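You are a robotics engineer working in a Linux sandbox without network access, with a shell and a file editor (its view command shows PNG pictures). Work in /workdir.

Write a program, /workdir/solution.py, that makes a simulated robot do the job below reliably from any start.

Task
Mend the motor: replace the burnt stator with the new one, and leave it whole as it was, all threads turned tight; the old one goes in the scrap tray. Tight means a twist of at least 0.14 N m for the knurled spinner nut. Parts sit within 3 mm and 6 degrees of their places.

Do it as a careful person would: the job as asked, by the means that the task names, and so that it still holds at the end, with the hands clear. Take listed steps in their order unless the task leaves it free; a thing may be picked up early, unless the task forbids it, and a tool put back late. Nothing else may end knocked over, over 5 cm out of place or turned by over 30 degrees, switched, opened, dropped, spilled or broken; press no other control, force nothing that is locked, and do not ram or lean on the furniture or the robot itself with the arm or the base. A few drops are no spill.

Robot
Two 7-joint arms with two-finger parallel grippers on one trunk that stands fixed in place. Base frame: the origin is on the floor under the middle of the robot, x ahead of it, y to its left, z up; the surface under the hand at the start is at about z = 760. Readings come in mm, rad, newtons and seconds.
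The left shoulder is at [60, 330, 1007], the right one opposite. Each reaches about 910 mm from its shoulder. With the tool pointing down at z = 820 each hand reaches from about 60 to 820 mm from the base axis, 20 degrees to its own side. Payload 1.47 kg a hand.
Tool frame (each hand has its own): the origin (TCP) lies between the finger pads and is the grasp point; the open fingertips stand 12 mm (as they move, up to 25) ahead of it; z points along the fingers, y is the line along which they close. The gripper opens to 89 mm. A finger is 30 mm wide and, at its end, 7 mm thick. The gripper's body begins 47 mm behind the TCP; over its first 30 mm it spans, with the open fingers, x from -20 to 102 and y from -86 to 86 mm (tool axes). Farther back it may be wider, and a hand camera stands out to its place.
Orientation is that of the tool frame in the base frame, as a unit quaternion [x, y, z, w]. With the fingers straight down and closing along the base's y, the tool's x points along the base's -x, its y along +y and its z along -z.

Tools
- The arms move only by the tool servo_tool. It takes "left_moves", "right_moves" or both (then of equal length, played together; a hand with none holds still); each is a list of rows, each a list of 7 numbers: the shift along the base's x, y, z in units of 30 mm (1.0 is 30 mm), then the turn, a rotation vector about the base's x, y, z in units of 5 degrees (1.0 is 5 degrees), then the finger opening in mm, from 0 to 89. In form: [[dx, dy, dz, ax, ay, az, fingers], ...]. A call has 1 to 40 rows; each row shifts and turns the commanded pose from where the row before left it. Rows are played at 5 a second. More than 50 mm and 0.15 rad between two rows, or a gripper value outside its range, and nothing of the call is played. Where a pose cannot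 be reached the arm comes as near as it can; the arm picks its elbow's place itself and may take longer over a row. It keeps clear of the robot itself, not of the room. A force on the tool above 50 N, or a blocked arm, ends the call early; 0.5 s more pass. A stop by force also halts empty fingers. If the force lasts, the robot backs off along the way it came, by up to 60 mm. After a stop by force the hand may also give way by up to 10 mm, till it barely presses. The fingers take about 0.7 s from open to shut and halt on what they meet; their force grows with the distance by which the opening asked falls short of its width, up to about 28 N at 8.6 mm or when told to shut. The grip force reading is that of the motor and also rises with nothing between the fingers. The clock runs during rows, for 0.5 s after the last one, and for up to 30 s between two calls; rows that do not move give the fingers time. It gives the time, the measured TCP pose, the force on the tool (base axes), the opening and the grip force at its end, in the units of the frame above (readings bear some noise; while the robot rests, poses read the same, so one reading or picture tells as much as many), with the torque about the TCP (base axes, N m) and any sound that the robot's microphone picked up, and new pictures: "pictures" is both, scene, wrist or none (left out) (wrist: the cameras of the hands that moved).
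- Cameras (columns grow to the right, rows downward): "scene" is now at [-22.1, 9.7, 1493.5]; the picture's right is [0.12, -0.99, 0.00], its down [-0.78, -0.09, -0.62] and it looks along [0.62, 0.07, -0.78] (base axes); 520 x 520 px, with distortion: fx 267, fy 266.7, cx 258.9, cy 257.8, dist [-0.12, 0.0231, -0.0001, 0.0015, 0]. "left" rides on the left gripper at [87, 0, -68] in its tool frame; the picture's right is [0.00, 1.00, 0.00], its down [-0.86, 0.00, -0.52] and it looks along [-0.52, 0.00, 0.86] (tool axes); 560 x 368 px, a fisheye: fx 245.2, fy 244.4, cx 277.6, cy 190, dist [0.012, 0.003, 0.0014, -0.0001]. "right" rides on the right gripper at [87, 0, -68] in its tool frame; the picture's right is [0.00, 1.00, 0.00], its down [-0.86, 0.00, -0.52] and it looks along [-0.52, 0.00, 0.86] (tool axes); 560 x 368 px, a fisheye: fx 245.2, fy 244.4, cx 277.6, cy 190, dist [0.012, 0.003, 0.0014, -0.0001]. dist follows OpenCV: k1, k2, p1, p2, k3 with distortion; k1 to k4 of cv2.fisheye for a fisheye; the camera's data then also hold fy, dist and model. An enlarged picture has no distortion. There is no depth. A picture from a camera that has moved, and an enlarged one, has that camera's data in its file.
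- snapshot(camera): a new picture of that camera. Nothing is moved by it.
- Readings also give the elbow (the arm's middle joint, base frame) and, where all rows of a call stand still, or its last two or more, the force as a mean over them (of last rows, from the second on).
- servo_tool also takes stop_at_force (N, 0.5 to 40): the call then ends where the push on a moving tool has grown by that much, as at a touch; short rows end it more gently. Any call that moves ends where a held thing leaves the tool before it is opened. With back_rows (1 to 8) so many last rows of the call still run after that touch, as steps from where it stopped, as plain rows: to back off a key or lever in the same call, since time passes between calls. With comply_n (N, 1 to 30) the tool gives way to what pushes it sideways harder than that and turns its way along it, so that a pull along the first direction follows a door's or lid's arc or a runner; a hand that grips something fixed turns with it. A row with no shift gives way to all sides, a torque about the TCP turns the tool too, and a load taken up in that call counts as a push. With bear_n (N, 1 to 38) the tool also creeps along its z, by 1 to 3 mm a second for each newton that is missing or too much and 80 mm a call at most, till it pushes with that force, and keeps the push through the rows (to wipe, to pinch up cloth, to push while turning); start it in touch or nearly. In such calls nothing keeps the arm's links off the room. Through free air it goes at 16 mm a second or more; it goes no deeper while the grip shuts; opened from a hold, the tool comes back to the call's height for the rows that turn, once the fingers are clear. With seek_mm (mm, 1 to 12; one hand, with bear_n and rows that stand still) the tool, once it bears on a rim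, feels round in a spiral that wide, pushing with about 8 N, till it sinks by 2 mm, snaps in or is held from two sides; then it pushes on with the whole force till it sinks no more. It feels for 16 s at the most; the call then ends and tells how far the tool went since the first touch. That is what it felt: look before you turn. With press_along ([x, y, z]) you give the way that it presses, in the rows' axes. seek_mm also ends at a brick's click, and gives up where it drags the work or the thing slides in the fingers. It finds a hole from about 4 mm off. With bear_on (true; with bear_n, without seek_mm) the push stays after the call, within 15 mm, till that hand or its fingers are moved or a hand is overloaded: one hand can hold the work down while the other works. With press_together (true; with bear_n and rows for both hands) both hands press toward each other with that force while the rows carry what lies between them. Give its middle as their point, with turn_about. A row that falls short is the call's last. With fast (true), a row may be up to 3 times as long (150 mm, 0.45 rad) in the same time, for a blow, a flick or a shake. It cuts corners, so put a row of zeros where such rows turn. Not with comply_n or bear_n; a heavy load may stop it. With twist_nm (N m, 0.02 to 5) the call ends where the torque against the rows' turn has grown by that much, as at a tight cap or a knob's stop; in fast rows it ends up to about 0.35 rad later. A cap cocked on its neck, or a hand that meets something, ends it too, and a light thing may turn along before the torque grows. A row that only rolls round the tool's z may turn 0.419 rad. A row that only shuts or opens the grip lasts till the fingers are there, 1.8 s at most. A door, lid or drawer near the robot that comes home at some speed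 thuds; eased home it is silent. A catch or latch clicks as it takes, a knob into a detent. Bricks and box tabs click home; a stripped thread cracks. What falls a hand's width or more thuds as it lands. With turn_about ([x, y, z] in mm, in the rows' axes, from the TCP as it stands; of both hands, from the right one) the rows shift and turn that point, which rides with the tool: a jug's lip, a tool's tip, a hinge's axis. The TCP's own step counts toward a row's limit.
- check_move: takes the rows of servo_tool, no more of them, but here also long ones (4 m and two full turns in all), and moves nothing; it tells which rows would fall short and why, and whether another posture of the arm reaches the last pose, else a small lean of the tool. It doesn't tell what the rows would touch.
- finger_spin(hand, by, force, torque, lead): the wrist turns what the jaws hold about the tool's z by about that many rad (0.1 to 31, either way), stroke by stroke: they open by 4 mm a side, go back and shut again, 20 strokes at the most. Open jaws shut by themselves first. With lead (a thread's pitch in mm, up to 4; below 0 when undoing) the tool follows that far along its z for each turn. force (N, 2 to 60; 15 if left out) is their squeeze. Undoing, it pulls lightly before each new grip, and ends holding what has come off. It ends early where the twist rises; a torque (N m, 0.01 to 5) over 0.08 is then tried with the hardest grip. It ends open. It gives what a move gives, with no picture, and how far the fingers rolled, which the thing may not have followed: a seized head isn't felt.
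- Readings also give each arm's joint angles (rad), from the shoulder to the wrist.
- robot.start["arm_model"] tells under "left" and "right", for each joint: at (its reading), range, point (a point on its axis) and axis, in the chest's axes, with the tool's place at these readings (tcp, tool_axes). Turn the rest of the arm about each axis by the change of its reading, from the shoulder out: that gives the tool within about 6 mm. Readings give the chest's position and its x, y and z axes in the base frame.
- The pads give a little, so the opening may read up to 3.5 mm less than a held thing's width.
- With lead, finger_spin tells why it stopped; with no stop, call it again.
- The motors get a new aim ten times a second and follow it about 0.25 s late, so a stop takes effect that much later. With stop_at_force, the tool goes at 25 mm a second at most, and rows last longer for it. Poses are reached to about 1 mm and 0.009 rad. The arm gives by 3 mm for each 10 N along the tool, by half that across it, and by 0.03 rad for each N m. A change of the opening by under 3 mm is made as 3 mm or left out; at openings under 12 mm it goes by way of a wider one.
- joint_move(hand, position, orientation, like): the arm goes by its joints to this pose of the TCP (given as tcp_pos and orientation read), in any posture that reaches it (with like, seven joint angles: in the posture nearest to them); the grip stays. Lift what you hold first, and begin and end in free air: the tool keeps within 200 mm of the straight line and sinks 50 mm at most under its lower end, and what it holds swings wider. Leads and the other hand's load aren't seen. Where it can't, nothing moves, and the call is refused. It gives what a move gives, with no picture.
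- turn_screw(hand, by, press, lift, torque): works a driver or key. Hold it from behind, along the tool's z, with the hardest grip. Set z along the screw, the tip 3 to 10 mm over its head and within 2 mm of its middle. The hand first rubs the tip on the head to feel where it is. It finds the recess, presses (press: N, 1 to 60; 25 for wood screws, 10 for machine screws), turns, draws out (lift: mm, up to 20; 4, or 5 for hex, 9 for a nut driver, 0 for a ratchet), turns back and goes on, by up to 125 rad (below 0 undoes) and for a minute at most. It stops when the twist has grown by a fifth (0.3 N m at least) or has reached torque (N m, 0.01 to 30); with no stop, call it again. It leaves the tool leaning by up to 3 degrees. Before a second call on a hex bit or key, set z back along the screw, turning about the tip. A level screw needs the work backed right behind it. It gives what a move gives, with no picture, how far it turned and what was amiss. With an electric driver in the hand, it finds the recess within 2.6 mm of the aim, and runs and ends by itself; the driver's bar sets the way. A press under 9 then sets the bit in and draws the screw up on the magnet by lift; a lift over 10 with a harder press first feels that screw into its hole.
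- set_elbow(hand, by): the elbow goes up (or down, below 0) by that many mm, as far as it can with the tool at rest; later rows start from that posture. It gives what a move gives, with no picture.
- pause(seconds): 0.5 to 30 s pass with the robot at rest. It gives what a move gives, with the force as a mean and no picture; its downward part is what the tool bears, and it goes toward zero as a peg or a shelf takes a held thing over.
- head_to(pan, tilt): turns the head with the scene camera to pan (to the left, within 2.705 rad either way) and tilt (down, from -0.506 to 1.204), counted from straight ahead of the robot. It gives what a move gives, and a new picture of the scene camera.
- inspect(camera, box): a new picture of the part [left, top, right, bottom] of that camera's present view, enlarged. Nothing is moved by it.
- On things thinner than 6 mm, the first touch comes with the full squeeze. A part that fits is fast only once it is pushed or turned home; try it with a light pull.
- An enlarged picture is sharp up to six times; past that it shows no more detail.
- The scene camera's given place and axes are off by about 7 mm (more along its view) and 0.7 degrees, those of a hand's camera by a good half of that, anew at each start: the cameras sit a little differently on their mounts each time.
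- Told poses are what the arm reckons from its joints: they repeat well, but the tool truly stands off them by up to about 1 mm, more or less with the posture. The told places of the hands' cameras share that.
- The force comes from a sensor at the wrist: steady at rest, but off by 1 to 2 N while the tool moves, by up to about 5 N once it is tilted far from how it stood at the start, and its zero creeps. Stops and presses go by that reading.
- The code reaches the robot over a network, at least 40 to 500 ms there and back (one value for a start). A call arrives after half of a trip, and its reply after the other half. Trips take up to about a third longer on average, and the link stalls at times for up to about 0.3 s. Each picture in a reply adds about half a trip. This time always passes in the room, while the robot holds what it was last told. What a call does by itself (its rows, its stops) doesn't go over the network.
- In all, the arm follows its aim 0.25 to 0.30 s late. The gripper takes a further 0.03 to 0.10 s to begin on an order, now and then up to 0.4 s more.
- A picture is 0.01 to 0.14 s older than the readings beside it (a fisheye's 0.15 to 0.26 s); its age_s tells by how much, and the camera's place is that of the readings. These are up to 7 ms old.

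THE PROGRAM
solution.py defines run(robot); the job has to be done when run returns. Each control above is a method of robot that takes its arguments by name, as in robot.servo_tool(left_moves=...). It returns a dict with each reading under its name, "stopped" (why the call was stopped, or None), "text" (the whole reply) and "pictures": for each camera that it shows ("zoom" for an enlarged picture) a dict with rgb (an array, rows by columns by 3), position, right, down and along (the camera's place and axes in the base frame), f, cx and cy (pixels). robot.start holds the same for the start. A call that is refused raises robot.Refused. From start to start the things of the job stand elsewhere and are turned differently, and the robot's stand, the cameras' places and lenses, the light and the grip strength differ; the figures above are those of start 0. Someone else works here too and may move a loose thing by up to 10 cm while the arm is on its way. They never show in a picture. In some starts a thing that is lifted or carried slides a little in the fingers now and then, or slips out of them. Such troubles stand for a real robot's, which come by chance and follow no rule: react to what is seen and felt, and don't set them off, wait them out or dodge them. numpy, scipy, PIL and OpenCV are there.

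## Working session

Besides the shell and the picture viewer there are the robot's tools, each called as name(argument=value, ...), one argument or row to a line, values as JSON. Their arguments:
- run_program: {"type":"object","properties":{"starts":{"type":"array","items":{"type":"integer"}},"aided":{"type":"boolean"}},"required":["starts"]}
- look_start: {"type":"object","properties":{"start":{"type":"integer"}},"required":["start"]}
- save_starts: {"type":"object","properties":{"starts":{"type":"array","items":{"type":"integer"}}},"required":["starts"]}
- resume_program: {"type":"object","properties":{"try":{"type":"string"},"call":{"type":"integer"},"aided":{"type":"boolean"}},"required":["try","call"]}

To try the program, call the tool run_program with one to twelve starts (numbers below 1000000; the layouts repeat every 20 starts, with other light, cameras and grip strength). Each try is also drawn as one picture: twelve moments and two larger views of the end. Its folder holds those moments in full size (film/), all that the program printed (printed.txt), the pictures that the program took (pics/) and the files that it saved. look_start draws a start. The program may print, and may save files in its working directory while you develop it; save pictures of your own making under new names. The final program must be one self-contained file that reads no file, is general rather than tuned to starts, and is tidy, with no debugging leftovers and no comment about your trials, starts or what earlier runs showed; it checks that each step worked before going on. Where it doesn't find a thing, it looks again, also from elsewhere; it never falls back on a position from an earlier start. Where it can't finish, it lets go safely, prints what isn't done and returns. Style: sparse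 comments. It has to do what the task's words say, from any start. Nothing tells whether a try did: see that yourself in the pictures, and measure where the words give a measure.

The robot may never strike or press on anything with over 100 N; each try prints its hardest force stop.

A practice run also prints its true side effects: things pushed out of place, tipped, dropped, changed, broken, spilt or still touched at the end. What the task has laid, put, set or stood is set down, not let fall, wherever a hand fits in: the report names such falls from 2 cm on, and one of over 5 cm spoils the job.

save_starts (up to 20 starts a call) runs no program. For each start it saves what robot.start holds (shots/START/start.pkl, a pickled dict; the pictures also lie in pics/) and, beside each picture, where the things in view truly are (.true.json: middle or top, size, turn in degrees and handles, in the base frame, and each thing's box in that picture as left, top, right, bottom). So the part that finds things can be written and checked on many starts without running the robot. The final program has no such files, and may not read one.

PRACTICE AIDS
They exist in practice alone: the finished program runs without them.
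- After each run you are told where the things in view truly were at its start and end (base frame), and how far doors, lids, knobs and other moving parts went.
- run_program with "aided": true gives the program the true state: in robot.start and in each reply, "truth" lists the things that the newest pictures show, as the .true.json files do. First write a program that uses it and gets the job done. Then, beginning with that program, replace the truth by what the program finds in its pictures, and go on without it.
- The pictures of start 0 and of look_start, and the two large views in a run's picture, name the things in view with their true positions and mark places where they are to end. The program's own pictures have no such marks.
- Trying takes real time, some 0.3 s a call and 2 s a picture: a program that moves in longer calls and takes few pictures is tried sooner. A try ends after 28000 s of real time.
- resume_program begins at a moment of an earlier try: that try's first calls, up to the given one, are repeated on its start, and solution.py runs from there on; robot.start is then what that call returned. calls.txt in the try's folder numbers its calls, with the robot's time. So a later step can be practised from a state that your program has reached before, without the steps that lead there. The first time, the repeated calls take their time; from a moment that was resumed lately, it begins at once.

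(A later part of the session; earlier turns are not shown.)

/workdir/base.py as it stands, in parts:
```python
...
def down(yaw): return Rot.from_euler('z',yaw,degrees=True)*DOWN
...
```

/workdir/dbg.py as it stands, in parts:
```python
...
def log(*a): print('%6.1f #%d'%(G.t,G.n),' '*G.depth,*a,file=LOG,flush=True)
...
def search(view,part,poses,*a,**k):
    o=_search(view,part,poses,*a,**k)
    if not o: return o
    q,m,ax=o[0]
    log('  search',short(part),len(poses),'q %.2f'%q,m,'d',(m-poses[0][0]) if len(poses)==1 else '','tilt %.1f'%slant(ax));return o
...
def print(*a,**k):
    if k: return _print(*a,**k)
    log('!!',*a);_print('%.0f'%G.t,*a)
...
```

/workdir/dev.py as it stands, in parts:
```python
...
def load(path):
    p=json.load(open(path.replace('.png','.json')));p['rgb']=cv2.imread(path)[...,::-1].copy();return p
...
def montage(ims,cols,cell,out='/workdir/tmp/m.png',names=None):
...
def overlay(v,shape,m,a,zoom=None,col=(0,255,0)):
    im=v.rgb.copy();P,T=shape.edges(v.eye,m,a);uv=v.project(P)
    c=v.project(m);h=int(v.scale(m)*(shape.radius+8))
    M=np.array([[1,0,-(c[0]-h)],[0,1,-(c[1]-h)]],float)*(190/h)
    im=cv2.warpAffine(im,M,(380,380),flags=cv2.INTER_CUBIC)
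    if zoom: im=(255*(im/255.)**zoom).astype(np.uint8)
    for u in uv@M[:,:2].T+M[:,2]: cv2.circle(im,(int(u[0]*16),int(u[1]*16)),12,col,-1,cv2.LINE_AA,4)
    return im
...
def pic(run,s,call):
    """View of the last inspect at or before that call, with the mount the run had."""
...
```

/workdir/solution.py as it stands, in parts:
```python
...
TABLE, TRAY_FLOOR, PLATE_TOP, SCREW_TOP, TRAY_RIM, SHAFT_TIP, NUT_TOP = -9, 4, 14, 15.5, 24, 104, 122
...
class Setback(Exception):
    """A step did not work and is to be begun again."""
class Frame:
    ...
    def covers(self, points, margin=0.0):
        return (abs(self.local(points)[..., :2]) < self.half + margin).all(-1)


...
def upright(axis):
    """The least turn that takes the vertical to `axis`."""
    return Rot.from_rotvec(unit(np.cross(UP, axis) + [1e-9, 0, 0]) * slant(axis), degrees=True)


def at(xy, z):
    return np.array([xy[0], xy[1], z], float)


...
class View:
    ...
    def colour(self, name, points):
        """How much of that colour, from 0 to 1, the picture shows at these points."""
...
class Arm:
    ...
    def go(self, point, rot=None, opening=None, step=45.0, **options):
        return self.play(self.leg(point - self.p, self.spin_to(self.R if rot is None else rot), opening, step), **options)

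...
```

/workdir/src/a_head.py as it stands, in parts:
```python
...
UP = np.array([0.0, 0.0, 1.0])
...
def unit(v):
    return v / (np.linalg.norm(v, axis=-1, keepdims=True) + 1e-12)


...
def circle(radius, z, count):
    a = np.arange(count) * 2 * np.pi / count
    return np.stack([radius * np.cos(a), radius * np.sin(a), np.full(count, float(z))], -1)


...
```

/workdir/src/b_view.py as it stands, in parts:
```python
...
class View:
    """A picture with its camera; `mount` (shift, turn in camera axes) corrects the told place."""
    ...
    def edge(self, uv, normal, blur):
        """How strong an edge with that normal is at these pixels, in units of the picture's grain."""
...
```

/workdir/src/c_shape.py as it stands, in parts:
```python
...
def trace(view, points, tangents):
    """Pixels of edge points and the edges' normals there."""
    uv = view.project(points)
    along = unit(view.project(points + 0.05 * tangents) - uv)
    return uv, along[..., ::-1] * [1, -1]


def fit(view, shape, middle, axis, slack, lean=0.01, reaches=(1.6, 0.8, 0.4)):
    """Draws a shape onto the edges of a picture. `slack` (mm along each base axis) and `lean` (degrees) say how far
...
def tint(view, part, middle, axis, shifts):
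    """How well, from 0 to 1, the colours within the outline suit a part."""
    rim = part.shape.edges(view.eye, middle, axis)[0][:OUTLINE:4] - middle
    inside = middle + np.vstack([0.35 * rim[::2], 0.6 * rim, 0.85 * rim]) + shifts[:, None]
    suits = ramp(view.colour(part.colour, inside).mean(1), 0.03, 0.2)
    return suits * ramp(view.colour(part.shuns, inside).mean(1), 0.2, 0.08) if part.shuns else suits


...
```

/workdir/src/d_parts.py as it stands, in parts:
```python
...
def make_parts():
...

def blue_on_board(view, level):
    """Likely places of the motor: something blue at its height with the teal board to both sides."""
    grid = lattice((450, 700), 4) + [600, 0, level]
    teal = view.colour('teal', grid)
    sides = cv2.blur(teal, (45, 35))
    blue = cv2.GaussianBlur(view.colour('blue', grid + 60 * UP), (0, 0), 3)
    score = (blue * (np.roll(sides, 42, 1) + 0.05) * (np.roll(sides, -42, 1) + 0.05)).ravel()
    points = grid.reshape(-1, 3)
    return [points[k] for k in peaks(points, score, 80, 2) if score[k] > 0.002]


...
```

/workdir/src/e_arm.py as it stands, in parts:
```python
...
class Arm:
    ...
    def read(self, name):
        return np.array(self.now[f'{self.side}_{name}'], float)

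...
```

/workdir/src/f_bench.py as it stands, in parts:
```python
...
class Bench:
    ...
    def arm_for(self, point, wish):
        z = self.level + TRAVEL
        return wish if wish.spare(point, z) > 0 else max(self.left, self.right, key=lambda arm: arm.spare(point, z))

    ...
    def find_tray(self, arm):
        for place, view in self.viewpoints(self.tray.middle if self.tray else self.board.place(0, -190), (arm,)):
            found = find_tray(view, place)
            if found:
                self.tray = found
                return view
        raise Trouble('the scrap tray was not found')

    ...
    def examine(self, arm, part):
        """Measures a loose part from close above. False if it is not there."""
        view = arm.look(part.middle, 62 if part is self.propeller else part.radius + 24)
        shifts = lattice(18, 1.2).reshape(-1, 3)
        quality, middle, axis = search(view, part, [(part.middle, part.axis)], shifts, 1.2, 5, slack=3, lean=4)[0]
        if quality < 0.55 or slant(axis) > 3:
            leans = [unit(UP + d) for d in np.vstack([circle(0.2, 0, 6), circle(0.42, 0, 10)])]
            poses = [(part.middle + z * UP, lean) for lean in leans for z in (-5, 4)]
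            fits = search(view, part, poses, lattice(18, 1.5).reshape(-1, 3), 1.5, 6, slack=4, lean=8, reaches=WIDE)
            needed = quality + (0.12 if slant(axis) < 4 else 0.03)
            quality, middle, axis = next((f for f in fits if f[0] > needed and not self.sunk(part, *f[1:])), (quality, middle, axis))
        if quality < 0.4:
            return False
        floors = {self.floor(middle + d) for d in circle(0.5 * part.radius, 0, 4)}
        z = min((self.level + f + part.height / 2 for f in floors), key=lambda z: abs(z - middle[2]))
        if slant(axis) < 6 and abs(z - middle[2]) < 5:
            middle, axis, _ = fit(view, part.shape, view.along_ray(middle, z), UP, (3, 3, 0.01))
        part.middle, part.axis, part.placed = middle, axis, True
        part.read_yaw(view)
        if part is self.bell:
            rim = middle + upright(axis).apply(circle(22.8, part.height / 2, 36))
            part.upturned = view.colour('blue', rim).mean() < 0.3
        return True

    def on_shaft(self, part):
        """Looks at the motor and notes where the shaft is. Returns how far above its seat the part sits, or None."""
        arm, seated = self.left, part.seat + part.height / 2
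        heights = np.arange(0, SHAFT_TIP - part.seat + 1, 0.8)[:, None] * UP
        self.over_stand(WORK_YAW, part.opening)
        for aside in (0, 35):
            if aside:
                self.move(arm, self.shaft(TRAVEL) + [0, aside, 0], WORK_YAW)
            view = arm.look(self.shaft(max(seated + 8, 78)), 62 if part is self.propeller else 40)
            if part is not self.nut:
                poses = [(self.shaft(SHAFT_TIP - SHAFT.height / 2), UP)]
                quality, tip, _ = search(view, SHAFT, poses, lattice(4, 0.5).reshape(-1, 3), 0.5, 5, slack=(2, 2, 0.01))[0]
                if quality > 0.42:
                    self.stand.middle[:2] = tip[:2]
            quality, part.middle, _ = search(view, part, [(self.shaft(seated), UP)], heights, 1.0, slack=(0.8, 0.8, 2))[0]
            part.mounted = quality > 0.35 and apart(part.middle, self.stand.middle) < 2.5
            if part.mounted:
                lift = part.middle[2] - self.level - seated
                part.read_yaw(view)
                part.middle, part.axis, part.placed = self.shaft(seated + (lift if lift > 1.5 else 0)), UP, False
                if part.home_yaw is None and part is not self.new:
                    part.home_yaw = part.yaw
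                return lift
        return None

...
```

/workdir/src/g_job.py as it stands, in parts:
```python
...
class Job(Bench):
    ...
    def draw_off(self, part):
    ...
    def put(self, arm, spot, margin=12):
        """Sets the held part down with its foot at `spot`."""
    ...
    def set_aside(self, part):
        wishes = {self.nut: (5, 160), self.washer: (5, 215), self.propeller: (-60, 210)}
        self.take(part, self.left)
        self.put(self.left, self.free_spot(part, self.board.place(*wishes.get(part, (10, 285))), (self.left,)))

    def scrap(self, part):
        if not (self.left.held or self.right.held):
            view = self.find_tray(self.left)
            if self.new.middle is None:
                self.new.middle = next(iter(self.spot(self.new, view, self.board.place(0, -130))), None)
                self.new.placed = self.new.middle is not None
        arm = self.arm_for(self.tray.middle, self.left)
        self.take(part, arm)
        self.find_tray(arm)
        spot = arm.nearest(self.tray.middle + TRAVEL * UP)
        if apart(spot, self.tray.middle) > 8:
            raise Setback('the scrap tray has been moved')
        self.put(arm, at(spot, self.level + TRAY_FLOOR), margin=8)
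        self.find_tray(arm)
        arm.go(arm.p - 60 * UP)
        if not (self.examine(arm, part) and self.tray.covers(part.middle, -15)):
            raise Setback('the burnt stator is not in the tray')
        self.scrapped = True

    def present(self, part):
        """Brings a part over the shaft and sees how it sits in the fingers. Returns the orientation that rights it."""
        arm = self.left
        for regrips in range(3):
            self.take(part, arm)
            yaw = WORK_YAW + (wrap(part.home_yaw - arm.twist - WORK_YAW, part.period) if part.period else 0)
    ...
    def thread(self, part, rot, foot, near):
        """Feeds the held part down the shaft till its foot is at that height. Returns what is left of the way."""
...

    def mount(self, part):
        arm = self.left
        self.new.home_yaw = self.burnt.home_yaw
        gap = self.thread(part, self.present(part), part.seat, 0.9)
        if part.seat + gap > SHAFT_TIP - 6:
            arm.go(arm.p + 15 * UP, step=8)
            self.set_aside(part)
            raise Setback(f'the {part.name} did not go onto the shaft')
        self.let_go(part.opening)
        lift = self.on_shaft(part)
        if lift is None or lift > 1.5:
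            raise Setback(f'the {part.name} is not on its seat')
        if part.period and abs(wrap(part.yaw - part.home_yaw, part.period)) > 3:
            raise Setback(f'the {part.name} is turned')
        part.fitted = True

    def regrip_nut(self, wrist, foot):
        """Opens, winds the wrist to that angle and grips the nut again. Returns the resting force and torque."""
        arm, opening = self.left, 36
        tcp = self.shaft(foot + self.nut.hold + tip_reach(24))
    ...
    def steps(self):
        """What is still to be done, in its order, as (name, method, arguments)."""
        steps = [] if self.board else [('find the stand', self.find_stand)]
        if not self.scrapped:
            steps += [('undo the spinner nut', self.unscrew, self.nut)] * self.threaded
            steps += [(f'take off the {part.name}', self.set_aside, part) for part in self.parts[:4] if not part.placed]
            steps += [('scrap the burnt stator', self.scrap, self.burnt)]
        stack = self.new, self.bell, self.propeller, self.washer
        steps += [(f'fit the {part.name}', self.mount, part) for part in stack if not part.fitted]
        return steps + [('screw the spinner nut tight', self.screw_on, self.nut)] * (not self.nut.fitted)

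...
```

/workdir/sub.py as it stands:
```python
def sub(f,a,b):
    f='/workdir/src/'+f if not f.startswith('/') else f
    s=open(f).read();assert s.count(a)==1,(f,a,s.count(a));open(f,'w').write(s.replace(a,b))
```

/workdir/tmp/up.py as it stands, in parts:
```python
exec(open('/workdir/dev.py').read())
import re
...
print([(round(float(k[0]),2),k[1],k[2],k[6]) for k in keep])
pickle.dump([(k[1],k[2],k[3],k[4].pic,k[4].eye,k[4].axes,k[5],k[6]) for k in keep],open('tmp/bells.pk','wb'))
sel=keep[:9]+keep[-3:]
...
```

View /workdir/tmp/m.png

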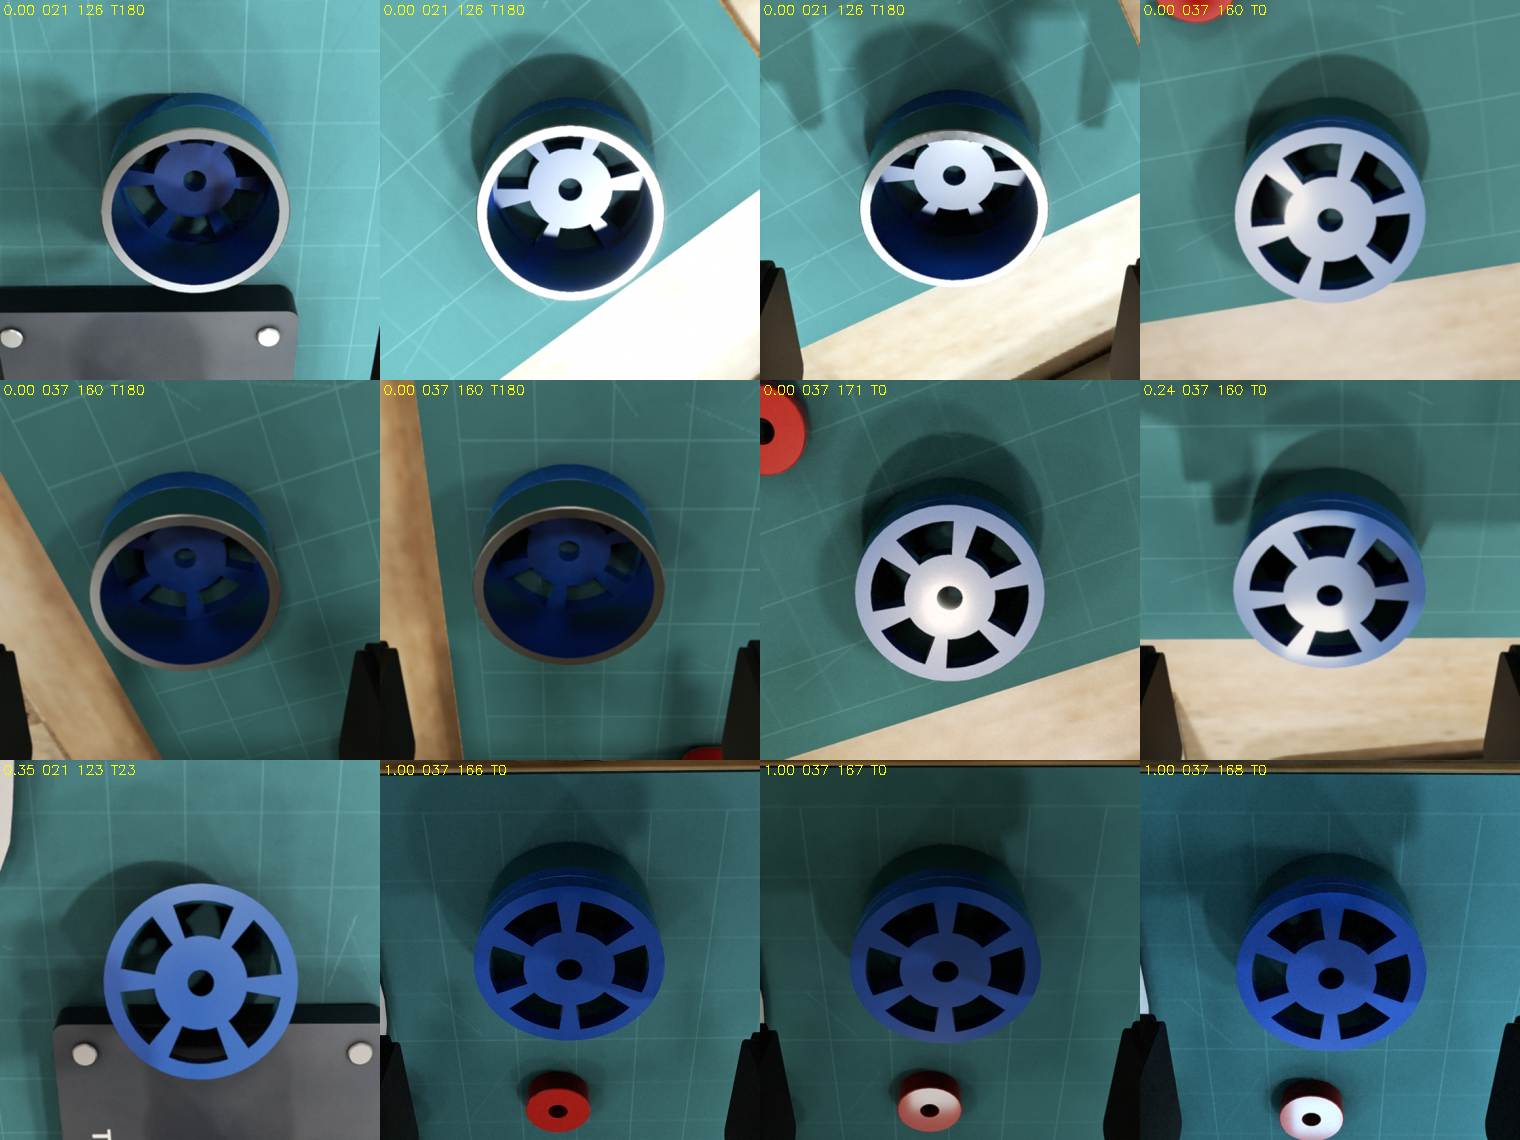

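```bash
cd /workdir && cat > tmp/up2.py <<'E'
exec(open('/workdir/dev.py').read())
for run,s,c,p,eye,axes,mid,T in pickle.load(open('tmp/bells.pk','rb')):
    v=View(p);v.eye,v.axes=eye,axes
    if T not in (0,180): continue
    out=[]
    for r in (3.2,):
        sc=[]
        zs=np.arange(-14,15.1,1.0)
        for z in zs:
            ring=circle(r,z,32);tan=unit(np.cross(UP,ring))
            uv,n=trace(v,ring+mid,tan)
            e=v.edge(uv,n,1.8);sc.append(np.mean(e/(e+4)))
        sc=np.array(sc);out+=['r',r,'best z',zs[sc.argmax()],'top %.2f'%sc[zs>=10].max(),'deep %.2f'%sc[(zs<-5)].max()]
    print(run,s,c,T,*out)
E
python tmp/up2.py
```

```text
021 126 155 180 r 3.2 best z -8.0 top 0.36 deep 0.86
021 126 265 180 r 3.2 best z -8.0 top 0.29 deep 0.96
021 126 268 180 r 3.2 best z -8.0 top 0.23 deep 0.95
037 160 171 0 r 3.2 best z 13.0 top 0.95 deep 0.23
037 160 201 180 r 3.2 best z -7.0 top 0.16 deep 0.77
037 160 205 180 r 3.2 best z -7.0 top 0.16 deep 0.75
037 171 196 0 r 3.2 best z 12.0 top 0.93 deep 0.19
037 160 174 0 r 3.2 best z 13.0 top 0.95 deep 0.26
037 171 199 0 r 3.2 best z 12.0 top 0.93 deep 0.13
035 144 237 0 r 3.2 best z 12.0 top 0.94 deep 0.35
035 155 233 0 r 3.2 best z 13.0 top 0.94 deep 0.35
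035 148 252 0 r 3.2 best z 12.0 top 0.92 deep 0.18
037 165 169 0 r 3.2 best z 12.0 top 0.93 deep 0.26
021 123 217 0 r 3.2 best z 13.0 top 0.92 deep 0.18
020 101 167 0 r 3.2 best z 13.0 top 0.92 deep 0.34
037 170 176 0 r 3.2 best z 12.0 top 0.90 deep 0.15
035 155 125 0 r 3.2 best z 13.0 top 0.93 deep 0.18
020 108 191 0 r 3.2 best z 13.0 top 0.92 deep 0.20
037 164 188 0 r 3.2 best z 12.0 top 0.91 deep 0.13
020 103 166 0 r 3.2 best z 13.0 top 0.91 deep 0.29
037 163 168 0 r 3.2 best z 12.0 top 0.93 deep 0.17
035 157 217 0 r 3.2 best z 12.0 top 0.92 deep 0.19
037 169 189 0 r 3.2 best z 12.0 top 0.91 deep 0.24
021 127 234 0 r 3.2 best z 12.0 top 0.92 deep 0.33
037 162 220 0 r 3.2 best z 12.0 top 0.92 deep 0.16
020 104 170 0 r 3.2 best z 13.0 top 0.92 deep 0.36
020 112 175 0 r 3.2 best z 12.0 top 0.89 deep 0.33
020 116 169 0 r 3.2 best z 12.0 top 0.91 deep 0.32
021 127 177 0 r 3.2 best z 13.0 top 0.92 deep 0.15
021 129 188 0 r 3.2 best z 12.0 top 0.91 deep 0.16
035 143 206 0 r 3.2 best z 12.0 top 0.92 deep 0.31
035 146 310 0 r 3.2 best z 13.0 top 0.90 deep 0.35
035 148 140 0 r 3.2 best z 13.0 top 0.91 deep 0.20
035 150 180 0 r 3.2 best z 12.0 top 0.91 deep 0.18
035 150 203 0 r 3.2 best z 12.0 top 0.89 deep 0.16
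037 160 232 0 r 3.2 best z 13.0 top 0.90 deep 0.20
037 160 236 0 r 3.2 best z 13.0 top 0.89 deep 0.35
037 161 167 0 r 3.2 best z 12.0 top 0.90 deep 0.20
037 162 123 0 r 3.2 best z 12.0 top 0.91 deep 0.13
037 166 189 0 r 3.2 best z 13.0 top 0.89 deep 0.36
037 167 167 0 r 3.2 best z 12.0 top 0.91 deep 0.24
037 168 186 0 r 3.2 best z 12.0 top 0.90 deep 0.23
```

```bash
cd /workdir && python - <<'E'
import glob,re,collections
import numpy as np
Q=collections.defaultdict(list)
for f in sorted(glob.glob('runs/020*/log.txt')+glob.glob('runs/021*/log.txt')+glob.glob('runs/035*/log.txt')+glob.glob('runs/037*/log.txt')):
    L=open(f).read().split('\n')
    for i,l in enumerate(L):
        m=re.search(r'#(\d+) +(examine [LR]|on_shaft|regard L) ?(\w*) -> (\S+)',l)
        if m:
            qs=[];j=i-1
            while 'search' in L[j]:
                k=re.search(r'search (\w+) \d+ q (\S+)',L[j]);qs.append((k[1],float(k[2])));j-=1
            if not qs: continue
            name=qs[0][0]
            if m[4] in('False','None') and not m[2].startswith('regard'): Q[(m[2][:7],name,'neg')].append((max(q for n,q in qs if n==name),f[5:17],m[1]))
            else: Q[(m[2][:7],name,'pos')].append((max(q for n,q in qs if n==name),f[5:17],m[1]))
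for k in sorted(Q):
    v=sorted(Q[k],reverse=k[2]=='neg');print(k,len(v),v[:4])
E
```

```text
('examine', 'bell', 'neg') 3 [(0.1, '037_start171', '190'), (0.09, '021_start126', '259'), (0.07, '037_start160', '165')]
('examine', 'bell', 'pos') 46 [(0.56, '021_start126', '268'), (0.57, '037_start160', '205'), (0.58, '021_start126', '155'), (0.59, '037_start160', '201')]
('examine', 'burnt', 'neg') 1 [(0.05, '037_start162', '171')]
('examine', 'burnt', 'pos') 47 [(0.53, '035_start148', '205'), (0.57, '035_start148', '202'), (0.59, '035_start148', '185'), (0.63, '035_start146', '208')]
('examine', 'new', 'pos') 56 [(0.59, '037_start160', '146'), (0.65, '020_start116', '147'), (0.65, '035_start146', '217'), (0.65, '035_start146', '291')]
('examine', 'nut', 'neg') 54 [(0.44, '021_start131', '101'), (0.43, '035_start144', '121'), (0.39, '035_start144', '91'), (0.38, '035_start153', '105')]
('examine', 'nut', 'pos') 46 [(0.42, '021_start131', '85'), (0.42, '021_start131', '89'), (0.47, '021_start131', '108'), (0.53, '021_start131', '256')]
('examine', 'propeller', 'neg') 2 [(0.19, '037_start164', '213'), (0.07, '021_start129', '207')]
('examine', 'propeller', 'pos') 80 [(0.71, '020_start112', '219'), (0.71, '037_start160', '279'), (0.71, '037_start171', '221'), (0.72, '021_start120', '214')]
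('examine', 'washer', 'neg') 6 [(0.26, '021_start121', '117'), (0.25, '021_start121', '143'), (0.22, '021_start121', '124'), (0.06, '021_start121', '137')]
('examine', 'washer', 'pos') 44 [(0.77, '020_start112', '244'), (0.79, '037_start164', '241'), (0.8, '037_start170', '220'), (0.81, '037_start168', '244')]
('on_shaf', 'bell', 'neg') 3 [(0.22, '021_start127', '251'), (0.2, '021_start123', '234'), (0.18, '035_start150', '197')]
('on_shaf', 'bell', 'pos') 79 [(0.61, '021_start126', '380'), (0.62, '021_start126', '306'), (0.62, '021_start126', '384'), (0.63, '021_start126', '302')]
('on_shaf', 'burnt', 'pos') 30 [(0.6, '037_start160', '124'), (0.62, '020_start116', '125'), (0.62, '035_start146', '146'), (0.63, '035_start157', '145')]
('on_shaf', 'new', 'neg') 3 [(0.09, '037_start164', '163'), (0.08, '035_start146', '285'), (0.06, '035_start155', '205')]
('on_shaf', 'new', 'pos') 31 [(0.46, '037_start160', '162'), (0.55, '020_start116', '166'), (0.56, '037_start170', '173'), (0.57, '020_start112', '172')]
('on_shaf', 'nut', 'neg') 1 [(0.11, '035_start153', '87')]
('on_shaf', 'propeller', 'pos') 67 [(0.35, '035_start157', '101'), (0.37, '035_start157', '252'), (0.38, '037_start170', '95'), (0.41, '020_start112', '98')]
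('on_shaf', 'washer', 'pos') 66 [(0.68, '035_start146', '367'), (0.68, '035_start155', '83'), (0.68, '037_start164', '81'), (0.68, '037_start168', '260')]
('regard ', 'bell', 'pos') 39 [(0.4, '021_start126', '315'), (0.51, '021_start126', '277'), (0.55, '021_start126', '352'), (0.55, '021_start126', '537')]
('regard ', 'new', 'pos') 32 [(0.54, '035_start146', '240'), (0.55, '037_start160', '155'), (0.56, '035_start146', '300'), (0.57, '020_start116', '156')]
('regard ', 'nut', 'pos') 33 [(0.57, '035_start146', '379'), (0.57, '035_start150', '284'), (0.57, '037_start170', '251'), (0.57, '037_start171', '280')]
('regard ', 'propeller', 'pos') 31 [(0.48, '037_start166', '220'), (0.51, '020_start116', '200'), (0.51, '035_start146', '341'), (0.52, '037_start160', '288')]
('regard ', 'washer', 'pos') 30 [(0.7, '035_start146', '360'), (0.72, '020_start116', '219'), (0.72, '037_start166', '239'), (0.74, '037_start160', '310')]
```

```bash
cd /workdir && rm -f tmp/m.png && grep -h -B3 "on_shaft propeller" runs/020*/log.txt runs/021*/log.txt runs/035*/log.txt runs/037*/log.txt | grep "search propeller" | awk '{print $7}' | sort | tr '\n' ' ' && cat > tmp/pp.py <<'E'
exec(open('/workdir/dev.py').read())
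import re
P=make_parts()[2]
ims=[];names=[]
for run,s,c in (('035',157,101),('035',157,252),('037',170,95),('020',112,98)):
    v=pic(run,s,c)('L')
    for l in open(f'runs/{run}_start{s}/log.txt'):
        m=re.search(r'#%d +search propeller 1 q (\S+) \[(.*?)\]'%c,l)
        if m: mid=np.array(m[2].split(),float);q=m[1]
    print(run,s,c,q,fit(v,P.shape,mid,UP,(0.8,0.8,2))[2],tint(v,P,mid,UP,np.zeros((1,3))))
    ims+=[v.rgb,overlay(v,P.shape,mid,UP)];names+=[f'{run} {s} {q}']*2
montage(ims,4,380,names=names)
E
python tmp/pp.py
```

```text
0.30 0.34 0.35 0.37 0.38 0.41 0.42 0.42 0.43 0.43 0.44 0.44 0.44 0.44 0.45 0.45 0.45 0.45 0.45 0.45 0.46 0.46 0.46 0.47 0.47 0.47 0.47 0.47 0.48 0.49 0.49 0.49 0.49 0.49 0.49 0.50 0.50 0.50 0.50 0.50 0.51 0.51 0.51 0.51 0.52 0.52 0.52 0.53 0.53 0.53 0.54 0.54 0.55 0.55 0.55 0.55 0.55 0.55 0.55 0.55 0.56 0.56 0.56 0.57 0.57 0.57 0.57 0.58 0.62 035 157 101 0.35 0.35924263743805734 [1.]
035 157 252 0.37 0.3721759179434119 [1.]
037 170 95 0.38 0.37200299178833074 [1.]
020 112 98 0.41 0.44872432600694606 [1.]
```

View /workdir/tmp/m.png

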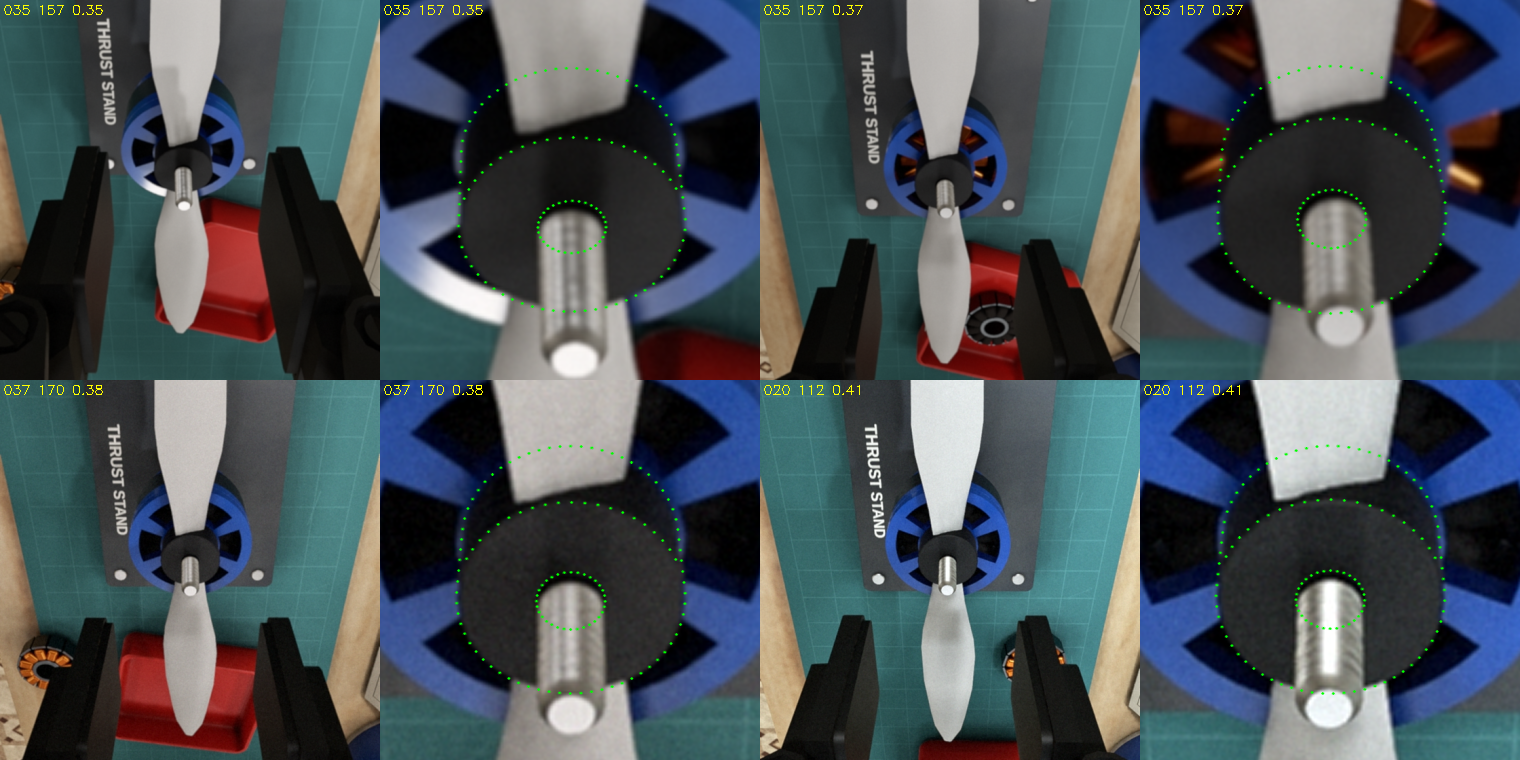

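```bash
cd /workdir && cp -r src src_v26 && python - <<'E'
from sub import sub
sub('f_bench.py','''        if part is self.bell:
            rim = middle + upright(axis).apply(circle(22.8, part.height / 2, 36))
            part.upturned = view.colour('blue', rim).mean() < 0.3
        return True''','''        if part is self.bell:
            part.upturned = bore_height(view, middle, axis) < -4
        return True''')
sub('d_parts.py','''def blue_on_board(''','''def bore_height(view, middle, axis):
    """How far above its middle the bell shows its bore, which lies deep in the cup when that is upside down."""
    def clarity(z):
        ring = upright(axis).apply(circle(3.2, z, 32))
        strength = view.edge(*trace(view, middle + ring, unit(np.cross(axis, ring))), 1.8)
        return np.mean(strength / (strength + 4))

    return max(range(-14, 16), key=clarity)


def blue_on_board(''')
sub('f_bench.py','''part.mounted = quality > 0.35 and apart''','''part.mounted = quality > (0.27 if part is self.propeller else 0.35) and apart''')
sub('g_job.py','''        self.put(arm, at(spot, self.level + TRAY_FLOOR), margin=8)
        self.find_tray(arm)
        arm.go(arm.p - 60 * UP)
        if not (self.examine(arm, part) and self.tray.covers(part.middle, -15)):
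            raise Setback('the burnt stator is not in the tray')
        self.scrapped = True
''','''        self.put(arm, at(spot, self.level + TRAY_FLOOR), margin=8)
        self.check_tray()

    def check_tray(self):
        arm, part = self.arm_for(self.tray.middle, self.left), self.burnt
        self.find_tray(arm)
        arm.go(arm.p - 60 * UP)
        part.middle = at(self.tray.middle, part.middle[2])
        self.scrapped = self.examine(arm, part) and self.tray.covers(part.middle, -15)
        if not self.scrapped:
            raise Setback('the burnt stator is not in the tray')
''')
sub('g_job.py','''        gap = self.thread(part, self.present(part), part.seat, 0.9)
        if part.seat + gap > SHAFT_TIP - 6:
            arm.go(arm.p + 15 * UP, step=8)
            self.set_aside(part)''','''        if self.thread(part, self.present(part), part.seat, 1.4) > 12:
            self.draw_off(part)
            self.set_aside(part)''')
sub('g_job.py','''    def mount(self, part):
        arm = self.left
''','''    def mount(self, part):
''')
sub('g_job.py','''        part.fitted = True

    def regrip_nut''','''        part.fitted = True
        if part is self.bell:
            self.check_tray()

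    def regrip_nut''')
sub('g_job.py','''        if not self.scrapped:
            steps += [('undo''','''        if self.burnt.mounted or not self.board:
            steps += [('undo''')
sub('g_job.py','''            steps += [('scrap the burnt stator', self.scrap, self.burnt)]
''','''        steps += [('scrap the burnt stator', self.scrap, self.burnt)] * (not self.scrapped)
''')
E
cat src/*.py dbg.py > solution.py; python -c "import ast;ast.parse(open('solution.py').read())"; cat rep.py
```

```text
# rep.py RUN : one line per start from the debug logs
import sys,glob,re
for d in sorted(glob.glob(f'runs/{sys.argv[1]}_start*')):
    L=open(d+'/log.txt').read()
    ev=[re.sub(r' +',' ',l)[:110] for l in L.split('\n') if '!! ' in l and 'mended' not in l and 'held thing' not in l]
    moved=[re.sub(r' +',' ',l)[:120] for l in L.split('\n') if 'examine' in l and 'False' in l]
    t=re.findall(r'tighten -> (\S+)',L);f=re.findall(r'feel_nut -> (\S+)',L)
    w=len(re.findall('wiggle',L))
    print(d.split('_')[-1],'OK' if 'mended' in L else 'FAIL','tight',t,'dz %.1f'%(float(f[-1])-float(f[0])),'wig',w,*['\n    '+e for e in ev+moved])
```

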